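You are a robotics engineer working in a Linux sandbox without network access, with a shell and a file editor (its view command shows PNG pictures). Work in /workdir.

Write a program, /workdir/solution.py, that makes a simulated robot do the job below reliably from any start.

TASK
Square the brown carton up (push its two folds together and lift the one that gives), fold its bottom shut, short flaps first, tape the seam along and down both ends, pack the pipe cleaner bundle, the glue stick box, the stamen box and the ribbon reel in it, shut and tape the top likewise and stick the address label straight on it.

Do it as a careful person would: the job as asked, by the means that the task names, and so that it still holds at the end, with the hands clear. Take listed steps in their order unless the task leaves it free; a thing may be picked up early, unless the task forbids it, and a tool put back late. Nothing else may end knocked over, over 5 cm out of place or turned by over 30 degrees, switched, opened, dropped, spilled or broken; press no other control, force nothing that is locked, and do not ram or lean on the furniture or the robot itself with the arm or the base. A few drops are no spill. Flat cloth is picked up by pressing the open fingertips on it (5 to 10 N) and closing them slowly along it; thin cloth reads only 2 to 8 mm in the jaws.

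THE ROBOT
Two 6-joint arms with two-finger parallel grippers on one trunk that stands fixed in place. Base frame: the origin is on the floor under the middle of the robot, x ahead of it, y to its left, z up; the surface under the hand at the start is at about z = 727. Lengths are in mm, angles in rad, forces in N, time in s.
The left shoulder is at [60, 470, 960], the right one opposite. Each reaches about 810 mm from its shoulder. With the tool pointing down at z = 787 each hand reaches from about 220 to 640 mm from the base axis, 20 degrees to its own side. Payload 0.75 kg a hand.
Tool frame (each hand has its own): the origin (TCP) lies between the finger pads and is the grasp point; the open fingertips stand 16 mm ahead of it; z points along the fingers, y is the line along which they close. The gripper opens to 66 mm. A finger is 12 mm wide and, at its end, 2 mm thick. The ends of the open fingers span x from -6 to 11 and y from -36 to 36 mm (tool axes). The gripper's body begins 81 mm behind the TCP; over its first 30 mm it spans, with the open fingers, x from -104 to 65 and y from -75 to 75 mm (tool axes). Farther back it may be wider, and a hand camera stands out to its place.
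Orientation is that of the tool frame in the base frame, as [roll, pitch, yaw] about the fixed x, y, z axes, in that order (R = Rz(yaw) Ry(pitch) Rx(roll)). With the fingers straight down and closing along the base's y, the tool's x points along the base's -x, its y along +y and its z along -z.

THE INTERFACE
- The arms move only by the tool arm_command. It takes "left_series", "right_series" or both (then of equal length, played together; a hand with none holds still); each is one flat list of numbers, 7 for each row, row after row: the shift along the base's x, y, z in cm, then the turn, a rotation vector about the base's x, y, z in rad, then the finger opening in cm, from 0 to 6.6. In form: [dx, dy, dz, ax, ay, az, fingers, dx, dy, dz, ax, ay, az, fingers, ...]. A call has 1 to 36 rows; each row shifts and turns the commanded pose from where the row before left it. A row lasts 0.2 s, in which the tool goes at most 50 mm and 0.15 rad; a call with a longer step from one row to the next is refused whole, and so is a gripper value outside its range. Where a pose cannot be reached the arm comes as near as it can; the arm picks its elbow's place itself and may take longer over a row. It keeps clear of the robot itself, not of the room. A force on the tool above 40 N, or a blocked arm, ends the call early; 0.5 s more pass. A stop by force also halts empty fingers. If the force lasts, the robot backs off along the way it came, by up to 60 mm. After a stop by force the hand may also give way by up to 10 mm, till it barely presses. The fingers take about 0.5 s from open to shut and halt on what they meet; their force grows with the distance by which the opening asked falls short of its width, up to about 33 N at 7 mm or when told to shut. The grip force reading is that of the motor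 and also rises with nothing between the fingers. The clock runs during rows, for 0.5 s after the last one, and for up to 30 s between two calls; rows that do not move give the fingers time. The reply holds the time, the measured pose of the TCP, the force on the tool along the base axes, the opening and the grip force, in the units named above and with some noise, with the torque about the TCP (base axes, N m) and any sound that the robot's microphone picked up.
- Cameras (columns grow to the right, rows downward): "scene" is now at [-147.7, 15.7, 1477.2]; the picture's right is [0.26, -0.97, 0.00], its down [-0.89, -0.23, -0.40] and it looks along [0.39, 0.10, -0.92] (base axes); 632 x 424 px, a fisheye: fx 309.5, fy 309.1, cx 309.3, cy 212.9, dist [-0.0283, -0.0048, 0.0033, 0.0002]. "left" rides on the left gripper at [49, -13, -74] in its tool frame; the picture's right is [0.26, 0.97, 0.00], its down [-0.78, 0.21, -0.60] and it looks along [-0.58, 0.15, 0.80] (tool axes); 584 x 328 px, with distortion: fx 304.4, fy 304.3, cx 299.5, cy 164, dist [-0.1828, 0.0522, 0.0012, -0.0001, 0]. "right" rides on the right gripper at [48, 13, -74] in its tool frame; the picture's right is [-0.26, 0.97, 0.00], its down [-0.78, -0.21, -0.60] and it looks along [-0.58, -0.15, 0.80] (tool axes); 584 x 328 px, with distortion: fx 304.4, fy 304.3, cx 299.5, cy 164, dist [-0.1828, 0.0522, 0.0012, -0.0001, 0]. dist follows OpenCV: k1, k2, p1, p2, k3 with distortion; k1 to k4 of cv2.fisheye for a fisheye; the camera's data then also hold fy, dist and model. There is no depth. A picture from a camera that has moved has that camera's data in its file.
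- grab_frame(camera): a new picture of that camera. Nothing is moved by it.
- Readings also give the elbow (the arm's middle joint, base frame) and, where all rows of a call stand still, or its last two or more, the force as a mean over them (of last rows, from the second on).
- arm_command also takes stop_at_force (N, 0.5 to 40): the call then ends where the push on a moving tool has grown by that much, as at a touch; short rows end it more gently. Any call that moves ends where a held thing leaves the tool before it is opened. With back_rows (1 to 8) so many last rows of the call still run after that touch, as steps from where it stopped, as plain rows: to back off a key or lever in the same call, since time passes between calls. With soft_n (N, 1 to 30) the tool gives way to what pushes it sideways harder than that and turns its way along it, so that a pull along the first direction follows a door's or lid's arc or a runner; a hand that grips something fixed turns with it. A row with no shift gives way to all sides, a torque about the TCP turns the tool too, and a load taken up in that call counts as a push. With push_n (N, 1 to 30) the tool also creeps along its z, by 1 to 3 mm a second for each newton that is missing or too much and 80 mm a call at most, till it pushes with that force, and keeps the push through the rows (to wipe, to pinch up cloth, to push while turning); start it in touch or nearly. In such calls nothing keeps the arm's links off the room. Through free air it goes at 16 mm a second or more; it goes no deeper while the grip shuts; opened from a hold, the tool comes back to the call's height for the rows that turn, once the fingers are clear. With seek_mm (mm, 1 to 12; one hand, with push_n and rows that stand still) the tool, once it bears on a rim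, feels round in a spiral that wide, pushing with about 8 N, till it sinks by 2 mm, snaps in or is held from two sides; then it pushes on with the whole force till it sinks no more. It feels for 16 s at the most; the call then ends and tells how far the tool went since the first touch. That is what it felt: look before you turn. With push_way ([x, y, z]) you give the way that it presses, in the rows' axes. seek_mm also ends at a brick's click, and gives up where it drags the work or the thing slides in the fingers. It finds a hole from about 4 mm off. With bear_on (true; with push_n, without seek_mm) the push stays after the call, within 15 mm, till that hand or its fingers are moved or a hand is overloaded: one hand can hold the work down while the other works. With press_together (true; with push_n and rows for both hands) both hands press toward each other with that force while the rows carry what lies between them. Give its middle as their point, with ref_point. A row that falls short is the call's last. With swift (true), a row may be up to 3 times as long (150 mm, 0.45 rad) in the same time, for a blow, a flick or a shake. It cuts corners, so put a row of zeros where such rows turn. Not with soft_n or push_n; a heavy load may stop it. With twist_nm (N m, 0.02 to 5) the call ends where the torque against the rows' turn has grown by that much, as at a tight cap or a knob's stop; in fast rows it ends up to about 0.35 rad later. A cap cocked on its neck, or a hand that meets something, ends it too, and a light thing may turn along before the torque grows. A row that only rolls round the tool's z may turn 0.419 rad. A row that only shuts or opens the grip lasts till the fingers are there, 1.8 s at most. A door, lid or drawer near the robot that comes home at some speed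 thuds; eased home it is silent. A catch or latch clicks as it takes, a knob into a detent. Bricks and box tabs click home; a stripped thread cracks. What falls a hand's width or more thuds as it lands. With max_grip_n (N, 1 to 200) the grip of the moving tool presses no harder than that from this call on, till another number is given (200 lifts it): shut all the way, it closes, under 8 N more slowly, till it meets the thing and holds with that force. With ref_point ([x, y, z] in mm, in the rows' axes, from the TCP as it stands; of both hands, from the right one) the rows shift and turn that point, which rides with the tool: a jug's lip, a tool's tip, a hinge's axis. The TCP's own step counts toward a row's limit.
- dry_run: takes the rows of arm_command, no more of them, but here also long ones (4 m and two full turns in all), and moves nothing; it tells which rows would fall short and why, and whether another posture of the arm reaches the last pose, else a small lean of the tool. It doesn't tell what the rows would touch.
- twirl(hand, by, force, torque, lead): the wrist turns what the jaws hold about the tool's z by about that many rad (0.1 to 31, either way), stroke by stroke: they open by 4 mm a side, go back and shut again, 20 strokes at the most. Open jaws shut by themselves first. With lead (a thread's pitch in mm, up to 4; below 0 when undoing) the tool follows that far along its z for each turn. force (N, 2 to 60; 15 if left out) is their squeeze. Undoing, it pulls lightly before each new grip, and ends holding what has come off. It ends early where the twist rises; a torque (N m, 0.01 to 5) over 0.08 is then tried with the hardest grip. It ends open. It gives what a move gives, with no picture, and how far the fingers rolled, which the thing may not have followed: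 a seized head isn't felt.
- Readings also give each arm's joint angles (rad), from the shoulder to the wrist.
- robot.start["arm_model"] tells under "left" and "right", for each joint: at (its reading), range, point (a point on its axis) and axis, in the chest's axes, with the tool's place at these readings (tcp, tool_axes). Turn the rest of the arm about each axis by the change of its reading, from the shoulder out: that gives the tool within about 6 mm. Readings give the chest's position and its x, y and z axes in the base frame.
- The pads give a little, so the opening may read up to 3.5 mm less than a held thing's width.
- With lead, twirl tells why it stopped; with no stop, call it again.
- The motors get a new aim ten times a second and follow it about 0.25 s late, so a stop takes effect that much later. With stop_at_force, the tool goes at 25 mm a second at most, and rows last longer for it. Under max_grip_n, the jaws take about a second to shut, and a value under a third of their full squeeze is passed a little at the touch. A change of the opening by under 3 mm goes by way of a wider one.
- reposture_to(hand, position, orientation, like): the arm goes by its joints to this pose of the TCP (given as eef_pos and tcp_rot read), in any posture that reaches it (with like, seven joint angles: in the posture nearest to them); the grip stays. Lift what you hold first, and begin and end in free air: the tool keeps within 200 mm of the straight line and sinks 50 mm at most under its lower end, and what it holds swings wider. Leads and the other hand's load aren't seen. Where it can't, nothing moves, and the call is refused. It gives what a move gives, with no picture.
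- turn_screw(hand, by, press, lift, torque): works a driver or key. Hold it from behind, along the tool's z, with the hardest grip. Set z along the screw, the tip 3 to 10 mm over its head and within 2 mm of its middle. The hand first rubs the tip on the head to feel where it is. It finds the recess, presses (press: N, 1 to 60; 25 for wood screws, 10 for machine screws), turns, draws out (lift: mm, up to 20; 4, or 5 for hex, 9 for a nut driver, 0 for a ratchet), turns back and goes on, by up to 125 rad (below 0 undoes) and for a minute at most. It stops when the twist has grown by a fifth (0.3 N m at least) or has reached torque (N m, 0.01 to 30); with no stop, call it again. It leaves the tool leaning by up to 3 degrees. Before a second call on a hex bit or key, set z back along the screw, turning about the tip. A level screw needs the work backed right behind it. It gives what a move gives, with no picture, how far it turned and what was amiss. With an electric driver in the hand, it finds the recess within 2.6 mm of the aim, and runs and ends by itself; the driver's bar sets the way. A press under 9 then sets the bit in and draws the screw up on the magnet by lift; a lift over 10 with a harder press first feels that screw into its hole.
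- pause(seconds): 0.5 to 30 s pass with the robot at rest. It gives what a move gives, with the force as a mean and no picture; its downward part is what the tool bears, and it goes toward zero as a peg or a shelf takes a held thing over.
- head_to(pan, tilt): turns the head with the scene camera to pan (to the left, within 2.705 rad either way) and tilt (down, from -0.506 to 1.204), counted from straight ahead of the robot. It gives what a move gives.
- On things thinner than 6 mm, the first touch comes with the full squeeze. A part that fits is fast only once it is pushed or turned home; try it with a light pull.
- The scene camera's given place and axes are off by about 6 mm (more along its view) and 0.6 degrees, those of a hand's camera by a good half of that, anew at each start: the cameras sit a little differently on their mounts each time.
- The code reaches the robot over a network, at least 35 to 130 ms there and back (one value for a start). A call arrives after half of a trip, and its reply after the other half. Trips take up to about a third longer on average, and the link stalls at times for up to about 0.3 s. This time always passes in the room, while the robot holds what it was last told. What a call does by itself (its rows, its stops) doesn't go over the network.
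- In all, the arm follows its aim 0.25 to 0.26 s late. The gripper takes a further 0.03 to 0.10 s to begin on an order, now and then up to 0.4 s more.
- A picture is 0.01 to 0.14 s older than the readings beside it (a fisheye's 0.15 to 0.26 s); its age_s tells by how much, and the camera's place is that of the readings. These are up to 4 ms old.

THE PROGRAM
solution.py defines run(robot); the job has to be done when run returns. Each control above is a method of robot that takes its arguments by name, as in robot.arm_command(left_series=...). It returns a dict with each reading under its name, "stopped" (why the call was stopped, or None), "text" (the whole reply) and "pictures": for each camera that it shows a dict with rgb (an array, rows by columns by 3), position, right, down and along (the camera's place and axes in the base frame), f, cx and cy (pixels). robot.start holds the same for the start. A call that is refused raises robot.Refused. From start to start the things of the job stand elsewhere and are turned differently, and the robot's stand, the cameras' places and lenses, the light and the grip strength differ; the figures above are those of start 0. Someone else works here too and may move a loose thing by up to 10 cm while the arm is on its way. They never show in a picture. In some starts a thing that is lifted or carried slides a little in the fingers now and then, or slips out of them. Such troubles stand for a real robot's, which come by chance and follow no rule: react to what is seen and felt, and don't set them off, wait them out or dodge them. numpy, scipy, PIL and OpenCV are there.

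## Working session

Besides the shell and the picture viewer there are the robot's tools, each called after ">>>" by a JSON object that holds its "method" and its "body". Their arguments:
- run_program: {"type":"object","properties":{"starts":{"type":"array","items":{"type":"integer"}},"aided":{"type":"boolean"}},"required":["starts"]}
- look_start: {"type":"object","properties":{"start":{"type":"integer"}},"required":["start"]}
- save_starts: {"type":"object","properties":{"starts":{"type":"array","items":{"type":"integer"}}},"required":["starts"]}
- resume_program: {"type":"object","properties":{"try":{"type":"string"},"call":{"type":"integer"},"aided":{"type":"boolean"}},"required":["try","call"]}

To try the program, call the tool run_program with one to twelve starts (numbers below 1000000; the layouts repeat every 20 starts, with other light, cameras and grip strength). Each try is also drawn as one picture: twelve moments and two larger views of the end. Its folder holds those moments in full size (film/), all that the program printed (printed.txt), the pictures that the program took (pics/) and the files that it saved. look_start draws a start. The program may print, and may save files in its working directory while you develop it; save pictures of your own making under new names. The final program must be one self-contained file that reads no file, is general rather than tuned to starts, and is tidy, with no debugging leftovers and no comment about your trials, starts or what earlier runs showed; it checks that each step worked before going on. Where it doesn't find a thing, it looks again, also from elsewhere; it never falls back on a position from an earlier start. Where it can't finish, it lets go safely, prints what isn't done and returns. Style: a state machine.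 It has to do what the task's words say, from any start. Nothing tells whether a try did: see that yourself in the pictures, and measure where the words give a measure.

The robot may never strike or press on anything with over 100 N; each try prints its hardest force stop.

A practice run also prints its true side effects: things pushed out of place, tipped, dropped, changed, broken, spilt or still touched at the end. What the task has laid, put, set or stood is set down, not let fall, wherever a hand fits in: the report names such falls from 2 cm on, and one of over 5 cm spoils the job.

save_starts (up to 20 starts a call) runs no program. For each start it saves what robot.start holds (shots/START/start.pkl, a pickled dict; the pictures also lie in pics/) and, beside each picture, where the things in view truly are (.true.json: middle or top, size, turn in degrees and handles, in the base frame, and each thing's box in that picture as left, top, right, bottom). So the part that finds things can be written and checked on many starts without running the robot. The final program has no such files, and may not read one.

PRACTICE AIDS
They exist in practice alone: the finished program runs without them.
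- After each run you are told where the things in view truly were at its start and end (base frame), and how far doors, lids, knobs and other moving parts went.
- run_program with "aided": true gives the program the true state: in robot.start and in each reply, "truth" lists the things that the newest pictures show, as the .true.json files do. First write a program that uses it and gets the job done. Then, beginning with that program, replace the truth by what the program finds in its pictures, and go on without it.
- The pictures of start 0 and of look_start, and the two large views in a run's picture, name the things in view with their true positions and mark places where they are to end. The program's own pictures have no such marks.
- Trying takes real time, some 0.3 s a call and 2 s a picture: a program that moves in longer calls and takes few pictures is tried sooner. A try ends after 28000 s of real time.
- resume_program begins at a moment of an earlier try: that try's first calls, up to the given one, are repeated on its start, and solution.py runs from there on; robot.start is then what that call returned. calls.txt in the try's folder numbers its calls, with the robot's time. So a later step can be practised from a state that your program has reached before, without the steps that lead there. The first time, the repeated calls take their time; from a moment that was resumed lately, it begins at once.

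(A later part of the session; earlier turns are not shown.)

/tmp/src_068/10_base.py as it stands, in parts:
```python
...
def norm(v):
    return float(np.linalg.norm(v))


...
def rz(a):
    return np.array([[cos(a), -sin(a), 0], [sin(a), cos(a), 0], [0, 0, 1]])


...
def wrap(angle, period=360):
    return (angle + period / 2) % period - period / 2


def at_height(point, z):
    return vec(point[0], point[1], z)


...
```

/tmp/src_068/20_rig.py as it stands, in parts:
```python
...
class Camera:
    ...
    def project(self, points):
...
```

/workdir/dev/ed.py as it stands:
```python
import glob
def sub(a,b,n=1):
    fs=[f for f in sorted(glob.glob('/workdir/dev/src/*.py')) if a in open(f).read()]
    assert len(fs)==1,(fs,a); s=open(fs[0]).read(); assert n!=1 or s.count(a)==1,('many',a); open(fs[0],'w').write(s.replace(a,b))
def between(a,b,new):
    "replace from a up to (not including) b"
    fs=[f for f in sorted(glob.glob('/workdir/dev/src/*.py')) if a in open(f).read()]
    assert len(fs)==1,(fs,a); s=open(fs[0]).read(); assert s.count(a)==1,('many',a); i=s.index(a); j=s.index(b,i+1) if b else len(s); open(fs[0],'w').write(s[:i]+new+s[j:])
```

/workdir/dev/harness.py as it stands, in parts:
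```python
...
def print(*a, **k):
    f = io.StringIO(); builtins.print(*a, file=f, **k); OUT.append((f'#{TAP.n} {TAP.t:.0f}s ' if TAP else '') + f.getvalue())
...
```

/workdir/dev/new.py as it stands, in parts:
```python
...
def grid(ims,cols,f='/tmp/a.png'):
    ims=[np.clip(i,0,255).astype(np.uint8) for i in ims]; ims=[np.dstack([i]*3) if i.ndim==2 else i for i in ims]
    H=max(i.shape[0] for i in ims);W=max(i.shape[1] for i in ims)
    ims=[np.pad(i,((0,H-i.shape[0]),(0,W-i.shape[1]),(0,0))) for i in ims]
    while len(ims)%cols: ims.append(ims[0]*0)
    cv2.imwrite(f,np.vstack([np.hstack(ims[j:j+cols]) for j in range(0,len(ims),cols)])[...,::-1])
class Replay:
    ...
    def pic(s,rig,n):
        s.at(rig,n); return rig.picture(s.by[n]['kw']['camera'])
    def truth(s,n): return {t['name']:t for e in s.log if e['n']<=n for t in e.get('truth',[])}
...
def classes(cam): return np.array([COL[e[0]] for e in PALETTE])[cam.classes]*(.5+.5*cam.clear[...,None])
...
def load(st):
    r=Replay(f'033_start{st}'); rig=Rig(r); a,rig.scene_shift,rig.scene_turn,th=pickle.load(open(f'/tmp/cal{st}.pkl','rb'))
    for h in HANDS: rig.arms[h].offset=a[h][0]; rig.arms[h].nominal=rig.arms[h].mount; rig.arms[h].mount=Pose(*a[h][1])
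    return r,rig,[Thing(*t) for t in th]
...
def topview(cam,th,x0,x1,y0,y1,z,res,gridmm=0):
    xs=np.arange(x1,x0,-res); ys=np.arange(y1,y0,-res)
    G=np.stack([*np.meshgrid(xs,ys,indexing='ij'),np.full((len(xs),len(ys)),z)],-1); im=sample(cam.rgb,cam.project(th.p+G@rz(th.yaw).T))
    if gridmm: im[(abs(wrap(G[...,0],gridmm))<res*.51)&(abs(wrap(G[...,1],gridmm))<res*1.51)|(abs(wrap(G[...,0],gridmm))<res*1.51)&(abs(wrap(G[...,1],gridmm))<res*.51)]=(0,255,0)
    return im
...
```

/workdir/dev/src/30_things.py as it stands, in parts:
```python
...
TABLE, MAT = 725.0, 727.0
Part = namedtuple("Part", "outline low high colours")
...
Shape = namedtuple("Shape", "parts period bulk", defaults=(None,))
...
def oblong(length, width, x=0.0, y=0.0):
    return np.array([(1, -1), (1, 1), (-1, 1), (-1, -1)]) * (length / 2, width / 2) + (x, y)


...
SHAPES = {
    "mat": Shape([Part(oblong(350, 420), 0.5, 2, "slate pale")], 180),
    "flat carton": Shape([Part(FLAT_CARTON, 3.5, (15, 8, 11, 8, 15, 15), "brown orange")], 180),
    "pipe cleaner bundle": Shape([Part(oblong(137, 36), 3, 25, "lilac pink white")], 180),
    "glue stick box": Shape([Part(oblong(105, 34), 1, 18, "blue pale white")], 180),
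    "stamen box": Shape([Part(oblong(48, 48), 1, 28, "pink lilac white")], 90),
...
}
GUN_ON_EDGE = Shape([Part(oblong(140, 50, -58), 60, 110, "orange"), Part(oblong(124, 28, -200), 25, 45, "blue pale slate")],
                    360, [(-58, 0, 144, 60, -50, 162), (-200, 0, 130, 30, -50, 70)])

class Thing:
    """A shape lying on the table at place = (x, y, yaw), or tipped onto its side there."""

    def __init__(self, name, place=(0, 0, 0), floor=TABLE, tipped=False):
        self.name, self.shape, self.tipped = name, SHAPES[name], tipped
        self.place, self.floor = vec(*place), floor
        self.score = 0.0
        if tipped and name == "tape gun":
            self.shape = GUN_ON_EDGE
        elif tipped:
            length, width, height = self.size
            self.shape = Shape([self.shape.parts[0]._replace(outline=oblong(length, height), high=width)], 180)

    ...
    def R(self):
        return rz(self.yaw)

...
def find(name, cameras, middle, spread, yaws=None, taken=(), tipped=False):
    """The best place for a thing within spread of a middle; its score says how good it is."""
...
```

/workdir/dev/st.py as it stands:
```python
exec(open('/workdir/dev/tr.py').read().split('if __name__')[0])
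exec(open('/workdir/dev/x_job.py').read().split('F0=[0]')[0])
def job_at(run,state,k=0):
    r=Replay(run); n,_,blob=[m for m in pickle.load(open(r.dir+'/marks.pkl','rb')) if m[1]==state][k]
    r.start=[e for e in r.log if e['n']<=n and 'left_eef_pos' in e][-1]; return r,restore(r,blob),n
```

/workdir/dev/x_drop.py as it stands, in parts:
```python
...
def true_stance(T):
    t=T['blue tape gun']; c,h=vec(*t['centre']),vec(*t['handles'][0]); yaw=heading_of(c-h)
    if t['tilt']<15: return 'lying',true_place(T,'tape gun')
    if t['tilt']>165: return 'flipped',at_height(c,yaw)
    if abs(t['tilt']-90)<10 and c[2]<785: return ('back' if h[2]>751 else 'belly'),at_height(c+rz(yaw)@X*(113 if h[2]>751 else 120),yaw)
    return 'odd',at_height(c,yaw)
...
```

```bash
cd /workdir/runs; for s in 0 1 2 3 4 5 7 8 9 12 13 16; do echo "-- $s"; grep -E "DROP|  gun |RESULT|^#[0-9]+ [0-9]+s (check_gun|fetch_gun|let go)|Error" 069_start$s/out.txt | sed -E 's/^#([0-9]+) [0-9]+s/\1/; s/ +/ /g; s/\] \[[^]]*\] ([0-9]+)$/] \1/; s/check_gun: the tape gun //; s/\.[0-9]?//g; s/\] \[[^]]*\] \{.*/]/' | cut -c1-50 | awk '{k=$0; sub(/^[0-9]+ /,"",k); if(k!=p) printf "%s | ", $0; p=k} END{print ""}'; done
```

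```text
-- 0
143 DROP 1 back 2 | 150 gun lying [ 536 -436 92 ] 1 | 160 was not in its place | 167 gun lying [ 532 -642 6 ] 0 | 169 RESULT lying [ 532 -642 6 ] | 171 gun lying [ 532 -642 6 ] 0 | 180 DROP 2 forth 1 | 187 gun flipped [ 306 -645 88] 176 | 
-- 1
159 DROP 1 back 2 | 166 gun lying [ 508 -520 82 ] 1 | 175 was not in its place | 182 gun lying [ 618 -672 14 ] 0 | 184 RESULT lying [ 618 -672 14 ] | 186 gun lying [ 618 -672 14 ] 0 | 195 DROP 2 back 0 | 205 gun back [ 513 -328 124] 90 | 211 stood on edge | 231 check_gun: cannot find the tape gun | 241 gun lying [ 714 -227 89 ] 0 | 243 is out of reach | 253 gun lying [ 714 -227 89 ] 0 | 255 is out of reach | 260 RESULT lying [ 714 -227 89 ] | 262 gun lying [ 714 -227 89 ] 0 | 262 fetch_gun: the tape gun is out of reach | 282 fetch_gun: cannot find the tape gun | 312 gun lying [ 714 -227 89 ] 0 | 314 fetch_gun: the tape gun is out of reach | 334 fetch_gun: cannot find the tape gun | 
-- 2
189 DROP 1 forth 4 | 196 gun lying [ 537 -545 46 ] 0 | 205 was not in its place | 212 gun lying [ 529 -624 10 ] 0 | 214 RESULT lying [ 529 -624 10 ] | 216 gun lying [ 529 -624 10 ] 0 | 225 DROP 2 forth 5 | 235 gun lying [ 617 -409 140 ] 0 | 238 is out of reach | 249 gun lying [ 617 -409 140 ] 0 | 252 is out of reach | 263 gun lying [ 617 -409 140 ] 0 | 266 is out of reach | 277 gun lying [ 617 -409 140 ] 0 | 280 is out of reach | 285 RESULT lying [ 617 -409 140 ] | 289 gun lying [ 617 -409 140 ] 0 | 289 fetch_gun: the tape gun is out of reach | 300 gun lying [ 617 -409 140 ] 0 | 303 fetch_gun: the tape gun is out of reach | 314 gun lying [ 617 -409 140 ] 0 | 317 fetch_gun: the tape gun is out of reach | 328 gun lying [ 617 -409 140 ] 0 | 331 fetch_gun: the tape gun is out of reach | 342 gun lying [ 617 -409 140 ] 0 | 345 fetch_gun: the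 tape gun is out of reach | 
-- 3
132 DROP 1 back 2 | 142 gun lying [ 555 -444 122 ] 0 | 152 was not in its place | 159 gun lying [ 593 -567 11 ] 0 | 161 RESULT lying [ 593 -567 11 ] | 163 gun lying [ 593 -567 11 ] 0 | 171 DROP 2 forth 2 | 181 gun lying [ 664 -495 88 ] 0 | 191 was not in its place | 198 gun lying [ 593 -578 11 ] 0 | 200 RESULT lying [ 593 -578 11 ] | 202 gun lying [ 593 -578 11 ] 0 | 210 DROP 3 forth 0 | 217 gun flipped [ 519 -559 -7] 180 | 
-- 4
173 DROP 1 forth 3 | 180 gun lying [ 342 -804 -68 ] 0 | 189 was not in its place | 196 gun lying [ 576 -488 11 ] 0 | 198 RESULT lying [ 576 -488 11 ] | 200 gun lying [ 576 -488 11 ] 0 | 209 DROP 2 back 1 | 219 gun lying [ 615 -293 125 ] 1 | 230 was not in its place | 237 gun lying [ 584 -494 11 ] 0 | 239 RESULT lying [ 584 -494 11 ] | 241 gun lying [ 584 -494 11 ] 0 | 250 DROP 3 back 0 | 260 gun flipped [ 580 -401 135] 176 | 
-- 5
134 DROP 1 forth 2 | 141 gun back [ 490 -485 91] 90 | 150 stood on edge | 157 gun back [ 513 -483 86] 90 | 166 stood on edge | 176 gun lying [ 729 -517 60 ] 0 | 185 was not in its place | 192 gun lying [ 523 -638 8 ] 0 | 194 RESULT lying [ 523 -638 8 ] | 196 gun lying [ 523 -638 8 ] 0 | 205 DROP 2 back 4 | 212 gun lying [ 475 -657 5 ] 0 | 221 was not in its place | 228 gun lying [ 523 -643 7 ] 0 | 230 RESULT lying [ 523 -643 7 ] | 232 gun lying [ 523 -643 7 ] 0 | 241 DROP 3 back 2 | 248 gun lying [ 627 -422 55 ] 0 | 257 was not in its place | 264 gun lying [ 525 -636 9 ] 0 | 266 RESULT lying [ 525 -636 9 ] | 268 gun lying [ 525 -636 9 ] 0 | 276 DROP 4 forth 0 | 283 gun flipped [ 443 -627 -6] 176 | 
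-- 7
149 DROP 1 back 3 | 169 check_gun: cannot find the tape gun | 234 RESULT odd [ 540 -373 -29] | 249 fetch_gun: cannot find the tape gun | 
-- 8
156 DROP 1 back 5 | 163 gun back [ 541 -511 103] 90 | 170 check_gun: the right arm would run into a join | 177 gun back [ 541 -511 103] 90 | 184 check_gun: the right arm would run into a join | 191 gun back [ 541 -511 103] 90 | 198 check_gun: the right arm would run into a join | 205 gun back [ 541 -511 103] 90 | 212 check_gun: the right arm would run into a join | 217 RESULT back [ 541 -511 103] | 219 gun back [ 541 -511 103] 90 | 224 fetch_gun: the fingers missed the tape gun's h | 232 gun back [ 539 -509 102] 90 | 242 fetch_gun: stopped in row 1 (right hand): the  | 249 gun back [ 537 -512 104] 90 | 259 fetch_gun: the fingers missed the tape gun's h | 263 let go: stopped in row 1 (right hand): the for | 266 gun back [ 536 -514 106] 90 | 276 fetch_gun: stopped in row 1 (right hand): the  | 284 gun back [ 535 -518 110 ] 90 | 294 fetch_gun: stopped in row 1 (right hand): the  | 
-- 9
140 DROP 1 forth 5 | 147 gun lying [ 589 -348 95 ] 2 | 157 was not in its place | 164 gun lying [ 512 -632 10 ] 0 | 166 RESULT lying [ 512 -632 10 ] | 168 gun lying [ 512 -632 10 ] 0 | 177 DROP 2 forth 3 | 184 gun flipped [ 357 -472 43] 175 | 
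-- 12
136 DROP 1 back 0 | 146 gun flipped [ 589 -443 145] 175 | 
-- 13
147 DROP 1 forth 5 | 157 gun lying [ 595 -253 119 ] 0 | 168 was not in its place | 175 gun lying [ 627 -597 19 ] 0 | 177 RESULT lying [ 627 -597 19 ] | 179 gun lying [ 627 -597 19 ] 0 | 188 DROP 2 back 2 | 195 gun lying [ 568 -618 43 ] 0 | 204 was not in its place | 211 gun lying [ 614 -638 8 ] 0 | 213 RESULT lying [ 614 -638 8 ] | 215 gun lying [ 614 -638 8 ] 0 | 224 DROP 3 back 0 | 234 gun lying [ 678 -270 98 ] 2 | 236 is out of reach | 246 gun lying [ 678 -270 98 ] 2 | 248 is out of reach | 258 gun lying [ 678 -270 98 ] 2 | 260 is out of reach | 270 gun lying [ 678 -270 98 ] 2 | 272 is out of reach | 277 RESULT lying [ 678 -270 98 ] | 279 gun lying [ 678 -270 98 ] 2 | 279 fetch_gun: the tape gun is out of reach | 289 gun lying [ 678 -270 98 ] 2 | 291 fetch_gun: the tape gun is out of reach | 301 gun lying [ 678 -270 98 ] 2 | 303 fetch_gun: the tape gun is out of reach | 313 gun lying [ 678 -270 98 ] 2 | 315 fetch_gun: the tape gun is out of reach | 325 gun lying [ 678 -270 98 ] 2 | 327 fetch_gun: the tape gun is out of reach | 
-- 16
126 DROP 1 back 1 | 136 gun lying [ 596 -281 91 ] 2 | 145 was not in its place | 152 gun lying [ 606 -530 11 ] 0 | 154 RESULT lying [ 606 -530 11 ] | 156 gun lying [ 606 -530 11 ] 0 | 165 DROP 2 back 0 | 175 gun flipped [ 622 -385 137] 175 | 
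```

```bash
cd /workdir/dev
cat > gset.py <<'E'
# collects pictures of fallen guns with their true poses -> /tmp/gset.pkl
exec(open('/workdir/dev/st.py').read()); exec(open('/workdir/dev/x_drop.py').read())
def cases(pats=('069_*','068_start69','068_start62','062_start55')):
    for d in sorted(d for p in pats for d in glob.glob('/workdir/runs/'+p)):
        run=d.split('/')[-1]; r,job,n=job_at(run,'check_gun',0); seen={}
        for f,c in r.frames:
            T={t['name']:t for t in r.by[f].get('truth',[])}
            if f>n and c!='left' and 'blue tape gun' in T:
                t=T['blue tape gun']; key=tuple(np.round(np.array(t['centre'])/12)); seen.setdefault(key,(t,true_stance(T),[]))[2].append((f,c))
        for t,st,fr in seen.values():
            if st[0]!='lying' or abs(st[1]-job.taper.home.place).max()>30: yield run,r,job,t,st,fr
if __name__=='__main__':
    ims=[]
    for run,r,job,t,st,fr in cases():
        print(run[4:],*st,fr[:4])
        if st[0] in('flipped','back') or run[9:] in('9','2'):
            for f,c in fr[:2]:
                cam=r.pic(job.rig,f); u=cam.project(t['centre']).astype(int); h=60 if c=='scene' else 130
                crop=lambda im:cv2.resize(np.pad(np.float32(im),((200,200),(200,200),(0,0)))[u[1]+200-h:u[1]+200+h,u[0]+200-h:u[0]+200+h],(160,160),interpolation=cv2.INTER_NEAREST)
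                ims+=[crop(cam.rgb),crop(classes(cam))]
    grid(ims,8)
E
python3 gset.py
```

```text
start55 back [ 451.1 -503.8   37.1] [(154, 'scene'), (156, 'right'), (163, 'scene'), (165, 'right')]
start62 odd [ 502.  -584.    32.9] [(431, 'scene')]
start62 lying [ 596.9 -333.4   98. ] [(441, 'right'), (450, 'right'), (459, 'right'), (466, 'scene')]
start69 back [ 412.1 -479.3   65.4] [(191, 'scene'), (194, 'right'), (196, 'right'), (203, 'scene')]
start69 back [ 457.7 -503.3   30.1] [(263, 'scene')]
start0 lying [ 536.  -436.3   92. ] [(150, 'scene'), (152, 'right')]
start0 flipped [ 306.  -645.    88.2] [(187, 'scene'), (190, 'right')]
start1 lying [ 508.1 -520.3   82. ] [(166, 'scene'), (168, 'right')]
start1 back [ 513.9 -328.9  124.5] [(205, 'right'), (207, 'right')]
start1 lying [ 714.5 -227.9   89. ] [(243, 'right'), (255, 'right'), (262, 'right'), (314, 'right')]
start12 flipped [ 589. -443.  145.] [(146, 'right')]
start13 lying [ 595.4 -253.4  119. ] [(157, 'right'), (159, 'right')]
start13 lying [ 627.6 -597.4   19. ] [(175, 'scene'), (177, 'right'), (179, 'right')]
start13 lying [ 568.2 -618.4   43. ] [(195, 'scene'), (197, 'right')]
start13 lying [ 678.9 -270.4   98. ] [(234, 'right'), (236, 'right'), (246, 'right'), (248, 'right')]
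start16 lying [ 596.5 -281.1   91. ] [(136, 'right'), (138, 'right')]
start16 flipped [ 622.  -385.   137.6] [(175, 'right')]
start2 lying [ 537.9 -545.3   46. ] [(196, 'scene'), (198, 'right')]
start2 lying [ 617.1 -409.1  140. ] [(235, 'right'), (238, 'right'), (249, 'right'), (252, 'right')]
start3 lying [ 555.7 -444.9  122. ] [(142, 'right'), (144, 'right')]
start3 lying [ 664.9 -495.8   88. ] [(181, 'right'), (183, 'right')]
start3 flipped [ 519.  -559.    -7.3] [(217, 'scene'), (220, 'right')]
start4 lying [ 342.5 -804.5  -68. ] [(180, 'scene'), (182, 'right')]
start4 lying [ 615.1 -293.8  125. ] [(219, 'right'), (221, 'right')]
start4 flipped [ 580.  -401.   135.4] [(260, 'right')]
start5 back [ 490.6 -485.    91.2] [(141, 'scene'), (144, 'right'), (146, 'right')]
start5 back [ 513.2 -483.2   86.3] [(157, 'scene'), (160, 'right'), (162, 'right')]
start5 lying [ 729.8 -517.9   60. ] [(176, 'right'), (178, 'right')]
start5 lying [ 475.8 -657.5    5. ] [(212, 'scene'), (214, 'right')]
start5 lying [ 627.8 -422.2   55. ] [(248, 'scene'), (250, 'right')]
start5 flipped [ 443.  -627.    -6.7] [(283, 'scene'), (286, 'right')]
start8 back [ 541.4 -511.2  103.6] [(163, 'scene'), (166, 'right'), (168, 'right'), (177, 'scene')]
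start8 back [ 535.4 -518.8  110. ] [(284, 'scene'), (287, 'right'), (289, 'right')]
start9 lying [ 589.5 -348.2   95. ] [(147, 'scene'), (149, 'right')]
start9 flipped [ 357.  -472.    43.3] [(184, 'scene'), (187, 'right')]
```

View /tmp/a.png

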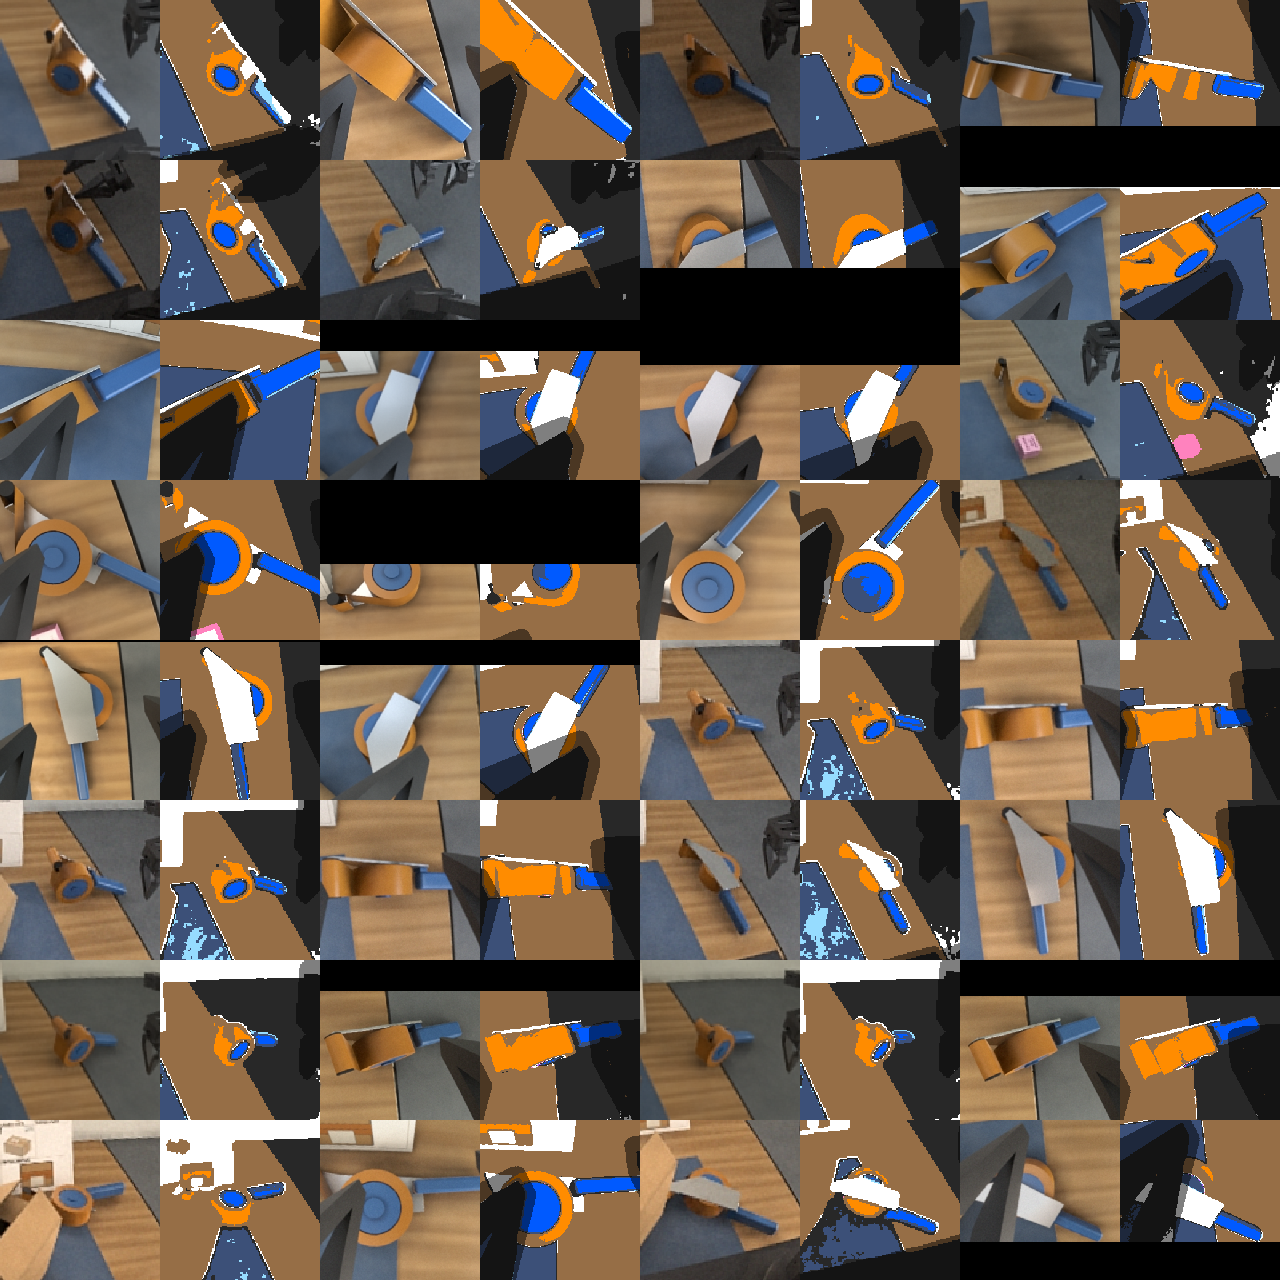

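```bash
cd /workdir/dev; python3 - <<'E'
s=open('x_drop.py').read()
s=s.replace("return 'flipped',at_height(c,yaw)","return 'flipped',at_height(c+rz(t['yaw'])@[141,50,0],t['yaw'])")
open('x_drop.py','w').write(s)
E
cat > /tmp/g3.py <<'E'
__name__='x'
exec(open('/workdir/dev/gset.py').read())
ims=[]
for run,f,z in (('069_start5',286,57),('069_start3',220,58),('069_start5',146,100),('069_start5',146,45)):
    r,job,n=job_at(run,'check_gun',0); st=true_stance(r.truth(f)); cam=r.pic(job.rig,f); th=Thing('tape gun',st[1]); print((cam.p-th.p)@th.R, r.truth(f)['blue tape gun'])
    ims.append(topview(cam,th,-320,40,-120,60,z,.6,20))
grid(ims,4)
E
python3 /tmp/g3.py
```

```text
[-92.7  45.1 397.3] {'name': 'blue tape gun', 'centre': [443.0, -627.0, 752.0], 'size': [307.0, 125.0, 58.0], 'yaw': 3.0, 'tilt': 176, 'foot_top_z': [712.0, 793.0], 'handles': [[349.0, -616.0, 746.0]]}
[-171.2  -22.2  397.7] {'name': 'blue tape gun', 'centre': [519.0, -559.0, 754.0], 'size': [307.0, 125.0, 58.0], 'yaw': 3.0, 'tilt': 180, 'foot_top_z': [723.0, 784.0], 'handles': [[425.0, -547.0, 753.0]]}
[-144.2   26.8  317.9] {'name': 'blue tape gun', 'centre': [493.0, -598.0, 774.0], 'size': [307.0, 125.0, 58.0], 'yaw': 91.0, 'tilt': 90, 'foot_top_z': [661.0, 888.0], 'handles': [[495.0, -692.0, 757.0]]}
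[-144.2   26.8  317.9] {'name': 'blue tape gun', 'centre': [493.0, -598.0, 774.0], 'size': [307.0, 125.0, 58.0], 'yaw': 91.0, 'tilt': 90, 'foot_top_z': [661.0, 888.0], 'handles': [[495.0, -692.0, 757.0]]}
```

View /tmp/a.png

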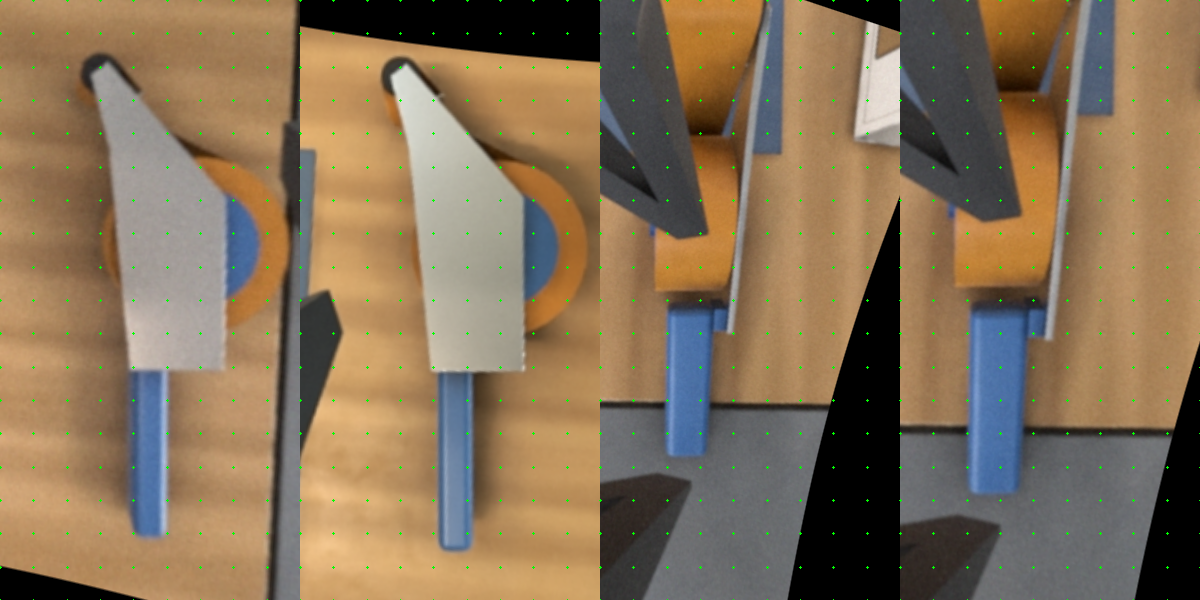

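```bash
cd /workdir/dev; cat > /tmp/e.py <<'E'
exec(open('/workdir/dev/ed.py').read())
between('GUN_ON_EDGE = Shape','''

class Thing:''','''GUN = "tape gun"
ON_EDGE, UPSIDE_DOWN = 1, 2
GUN_PLATE = np.array([(5, 0), (-45, -7), (-179, -20), (-179, -75), (-75, -75)])
FALLEN_GUNS = {
    ON_EDGE: Shape([Part(oblong(104, 50, -76), 45, 75, "orange blue"), Part(oblong(120, 28, -202), 25, 45, "blue pale slate")],
                   360, [(-58, 0, 144, 60, -50, 162), (-200, 0, 130, 30, -50, 70)]),
    UPSIDE_DOWN: Shape([Part(GUN_PLATE, 56, 57, "white"), Part(oblong(110, 20, -235, -32), 10, 38, "blue pale slate")],
                       360, [(x, -y, *rest) for x, y, *rest in SHAPES[GUN].bulk])}
''')
sub('''        if tipped and name == "tape gun":
            self.shape = GUN_ON_EDGE''','''        if tipped and name == GUN:
            self.shape = FALLEN_GUNS[tipped]''')
E
python3 /tmp/e.py; sed -n 44,62p src/30_things.py
cat > /tmp/g4.py <<'E'
__name__='x'
exec(open('/workdir/dev/gset.py').read())
D=[]
for run,r,job,t,st,fr in cases():
    if st[0]=='odd' or t['centre'][2]>790: continue
    fr=fr[:3]; k=r.frames.index(fr[0])
    if fr[0][1]!='scene':
        prev=[f for f in r.frames[:k] if f[1]=='scene'][-1]
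        if fr[0][0]-prev[0]<6: fr=[prev]+fr[:2]
    D.append((run,dict(lying=0,back=1,flipped=2)[st[0]],st[1],[(f,c,r.pic(job.rig,f).__dict__) for f,c in fr]))
for d in D:
    for f in d[3]: f[2].pop('given'); f[2].pop('slopes'); f[2]['classes']=f[2]['classes'].astype(np.uint8)
pickle.dump(D,open('/tmp/gset.pkl','wb'))
E
python3 /tmp/g4.py
cat > gtest.py <<'E'
exec(open('/workdir/dev/new.py').read())
import multiprocessing as mp
D=pickle.load(open('/tmp/gset.pkl','rb'))
def one(i):
    run,st,place,fr=D[i]; o=f'{run[9:]:>2} {st}'
    for f,c,d in fr:
        cam=object.__new__(Camera); cam.__dict__=d; t0=time.time()
        mid=(at_height(place,0)+rz(place[2])@(-100,0,0))[:2]
        F=[find(GUN,[cam],mid,110,tipped=k) for k in range(3)]; e=F[st].place-place; e[2]=wrap(e[2])
        h=norm(F[st].p+F[st].R@(-220,0,0)-at_height(place,TABLE)-rz(place[2])@(-220,0,0))
        o+=f' | {f}{c[0]} '+' '.join(('*' if k==st else '')+f'{100*t.score:.0f}' for k,t in enumerate(F))+f' e{h:.0f},{e[2]:.0f}'
    return o
for o in mp.Pool(2).imap(one,[i for i in range(len(D)) if str(D[i][1]) in sys.argv[1]]): print(o)
E
OMP_NUM_THREADS=1 python3 gtest.py 012
```

```text
    "label": Shape([Part(oblong(90, 62), 75, 75.5, "white")], 180, 
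                   [(38, 0, 120, 120, -50, 76), (-33, 0, 24, 62, 62, 76)]),
    "tape gun": Shape([Part(disc(37, -103.3, 59.6), 54, 54, "blue pale slate"),
                       Part(oblong(130, 20, -228, 31.4), 14, 42, "blue pale slate")], 360,
                      [(-103, 56, 104, 114, -50, 59), (-20, 15, 66, 60, -50, 59), (-226, 32, 136, 24, -50, 47)]),
}
GUN = "tape gun"
ON_EDGE, UPSIDE_DOWN = 1, 2
GUN_PLATE = np.array([(5, 0), (-45, -7), (-179, -20), (-179, -75), (-75, -75)])
FALLEN_GUNS = {
    ON_EDGE: Shape([Part(oblong(104, 50, -76), 45, 75, "orange blue"), Part(oblong(120, 28, -202), 25, 45, "blue pale slate")],
                   360, [(-58, 0, 144, 60, -50, 162), (-200, 0, 130, 30, -50, 70)]),
    UPSIDE_DOWN: Shape([Part(GUN_PLATE, 56, 57, "white"), Part(oblong(110, 20, -235, -32), 10, 38, "blue pale slate")],
                       360, [(x, -y, *rest) for x, y, *rest in SHAPES[GUN].bulk])}


class Thing:
    """A shape lying on the table at place = (x, y, yaw), or tipped onto its side there."""

55 1 | 154s 58 *36 54 e2,-20 | 156r 22 *71 30 e5,0 | 163s 58 *35 53 e3,-20
62 0 | 439s *87 46 31 e2,-0 | 441r *64 44 24 e4,-1 | 450r *65 45 7 e4,-1
69 1 | 191s 54 *48 13 e7,-22 | 194r 30 *51 34 e31,7 | 196r 22 *44 31 e5,1
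69 1 | 263s 62 *39 46 e18,-19
 0 0 | 150s *88 40 27 e2,-1 | 152r *62 45 24 e3,-0
 0 2 | 187s 29 32 *84 e1,0 | 190r 29 30 *53 e6,2
 1 0 | 166s *68 43 13 e1,-0 | 168r *60 39 24 e1,0
 1 1 | 202s 48 *37 40 e6,-5 | 205r 41 *47 29 e4,-9 | 207r 46 *37 7 e175,150
 1 0 | 238s *91 48 51 e3,1 | 243r *66 50 50 e2,-1 | 255r *67 51 51 e1,-0
12 2 | 143s 27 30 *71 e10,1 | 146r 25 26 *49 e10,-0
13 0 | 154s *78 38 43 e4,-0 | 157r *74 34 24 e2,-0 | 159r *67 45 26 e5,-0
13 0 | 175s *91 53 40 e2,-0 | 177r *89 60 47 e2,-1 | 179r *89 61 47 e1,-1
13 0 | 195s *94 44 46 e2,0 | 197r *72 53 36 e3,-1
13 0 | 231s *79 43 59 e6,-2 | 234r *75 32 22 e4,-2 | 236r *65 43 26 e6,-2
16 0 | 133s *87 44 28 e7,-1 | 136r *64 53 46 e4,-1 | 138r *72 56 44 e5,-1
16 2 | 172s 32 33 *72 e9,2 | 175r 24 22 *48 e8,1
 2 0 | 196s *93 53 45 e4,-0 | 198r *78 61 47 e4,-1
 2 0 | 232s *83 43 28 e3,-1 | 235r *38 29 16 e261,-163 | 238r *96 58 -3 e3,-1
 3 0 | 139s *83 45 30 e5,-1 | 142r *87 50 44 e3,-1 | 144r *75 43 37 e4,-0
 3 0 | 178s *82 45 34 e3,0 | 181r *96 61 49 e3,-0 | 183r *61 41 22 e5,-1
 3 2 | 217s 33 44 *87 e5,2 | 220r 34 31 *99 e6,2
 4 0 | 180s *96 67 34 e5,-0 | 182r *92 57 32 e7,1
 4 0 | 216s *85 35 37 e4,0 | 219r *50 26 7 e248,144 | 221r *73 45 20 e5,1
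 4 2 | 257s 28 34 *75 e3,2 | 260r 29 35 *65 e6,0
 5 1 | 141s 43 *39 26 e13,0 | 144r 18 *45 38 e30,-1 | 146r 28 *57 31 e5,-2
 5 1 | 157s 42 *37 17 e26,-26 | 160r 20 *51 28 e1,-0 | 162r 20 *68 24 e6,-4
 5 0 | 173s *94 50 27 e7,0 | 176r *63 21 31 e5,-0 | 178r *72 49 37 e5,-1
 5 0 | 212s *80 37 34 e7,-1 | 214r *92 56 44 e3,-1
 5 0 | 248s *91 54 28 e5,-0 | 250r *82 61 46 e5,-1
 5 2 | 283s 24 44 *85 e2,0 | 286r 45 27 *89 e4,2
 8 1 | 163s 43 *40 22 e15,-1 | 166r 9 *45 22 e5,-1 | 168r 22 *38 9 e31,-1
 8 1 | 284s 42 *35 25 e15,3 | 287r 13 *57 28 e5,-1 | 289r 25 *38 10 e30,-1
 9 0 | 147s *82 42 45 e4,-1 | 149r *60 41 29 e3,-1
 9 2 | 184s 27 38 *80 e3,-1 | 187r 35 21 *59 e4,3
```

```bash
cd /workdir/dev; sed -i 's/^D=pickle/if len(sys.argv)>2: exec(sys.argv[2])\nD=pickle/' gtest.py; export OMP_NUM_THREADS=1
H='Part(np.array([(-142,-14),(-142,14),(-202,14),(-262,14),(-262,-14),(-202,-14)]),22,(66,57,34,22,34,57),"blue pale slate")'
for P in 'Part(np.array([(8,-25),(8,25),(-45,25),(-128,25),(-128,-25),(-45,-25)]),50,(150,130,95,75,95,130),"orange blue")' 'Part(np.array([(8,-29),(8,25),(-45,25),(-128,25),(-128,-29),(-45,-29)]),50,(150,130,95,75,95,130),"orange blue white")'; do python3 gtest.py 1 "FALLEN_GUNS[1]=Shape([$P,$H],360)"; echo; done
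```

```text
55 1 | 154s 58 *10 54 e315,-119 | 156r 22 *79 30 e5,-0 | 163s 58 *14 53 e236,103
69 1 | 191s 54 *37 13 e26,4 | 194r 30 *57 34 e11,8 | 196r 22 *57 31 e5,-0
69 1 | 263s 62 *32 46 e4,3
 1 1 | 202s 48 *27 40 e344,-156 | 205r 41 *59 29 e1,0 | 207r 46 *26 7 e198,144
 5 1 | 141s 43 *28 26 e17,20 | 144r 18 *43 38 e4,-1 | 146r 28 *58 31 e4,0
 5 1 | 157s 42 *28 17 e90,29 | 160r 20 *49 28 e2,-0 | 162r 20 *66 24 e5,-2
 8 1 | 163s 43 *34 22 e100,27 | 166r 9 *45 22 e10,-3 | 168r 22 *31 9 e41,-1
 8 1 | 284s 42 *16 25 e97,25 | 287r 13 *60 28 e8,-2 | 289r 25 *32 10 e47,1

55 1 | 154s 58 *37 54 e1,-8 | 156r 22 *75 30 e5,-0 | 163s 58 *38 53 e3,-7
69 1 | 191s 54 *30 13 e216,82 | 194r 30 *49 34 e12,7 | 196r 22 *53 31 e4,-1
69 1 | 263s 62 *34 46 e2,-1
 1 1 | 202s 48 *24 40 e4,-1 | 205r 41 *52 29 e8,-2 | 207r 46 *25 7 e230,144
 5 1 | 141s 43 *31 26 e90,27 | 144r 18 *41 38 e5,-2 | 146r 28 *56 31 e4,0
 5 1 | 157s 42 *24 17 e87,43 | 160r 20 *48 28 e2,-0 | 162r 20 *63 24 e5,-1
 8 1 | 163s 43 *33 22 e100,28 | 166r 9 *42 22 e6,-1 | 168r 22 *17 9 e48,-3
 8 1 | 284s 42 *33 25 e12,-2 | 287r 13 *58 28 e7,-1 | 289r 25 *23 10 e69,-11
```

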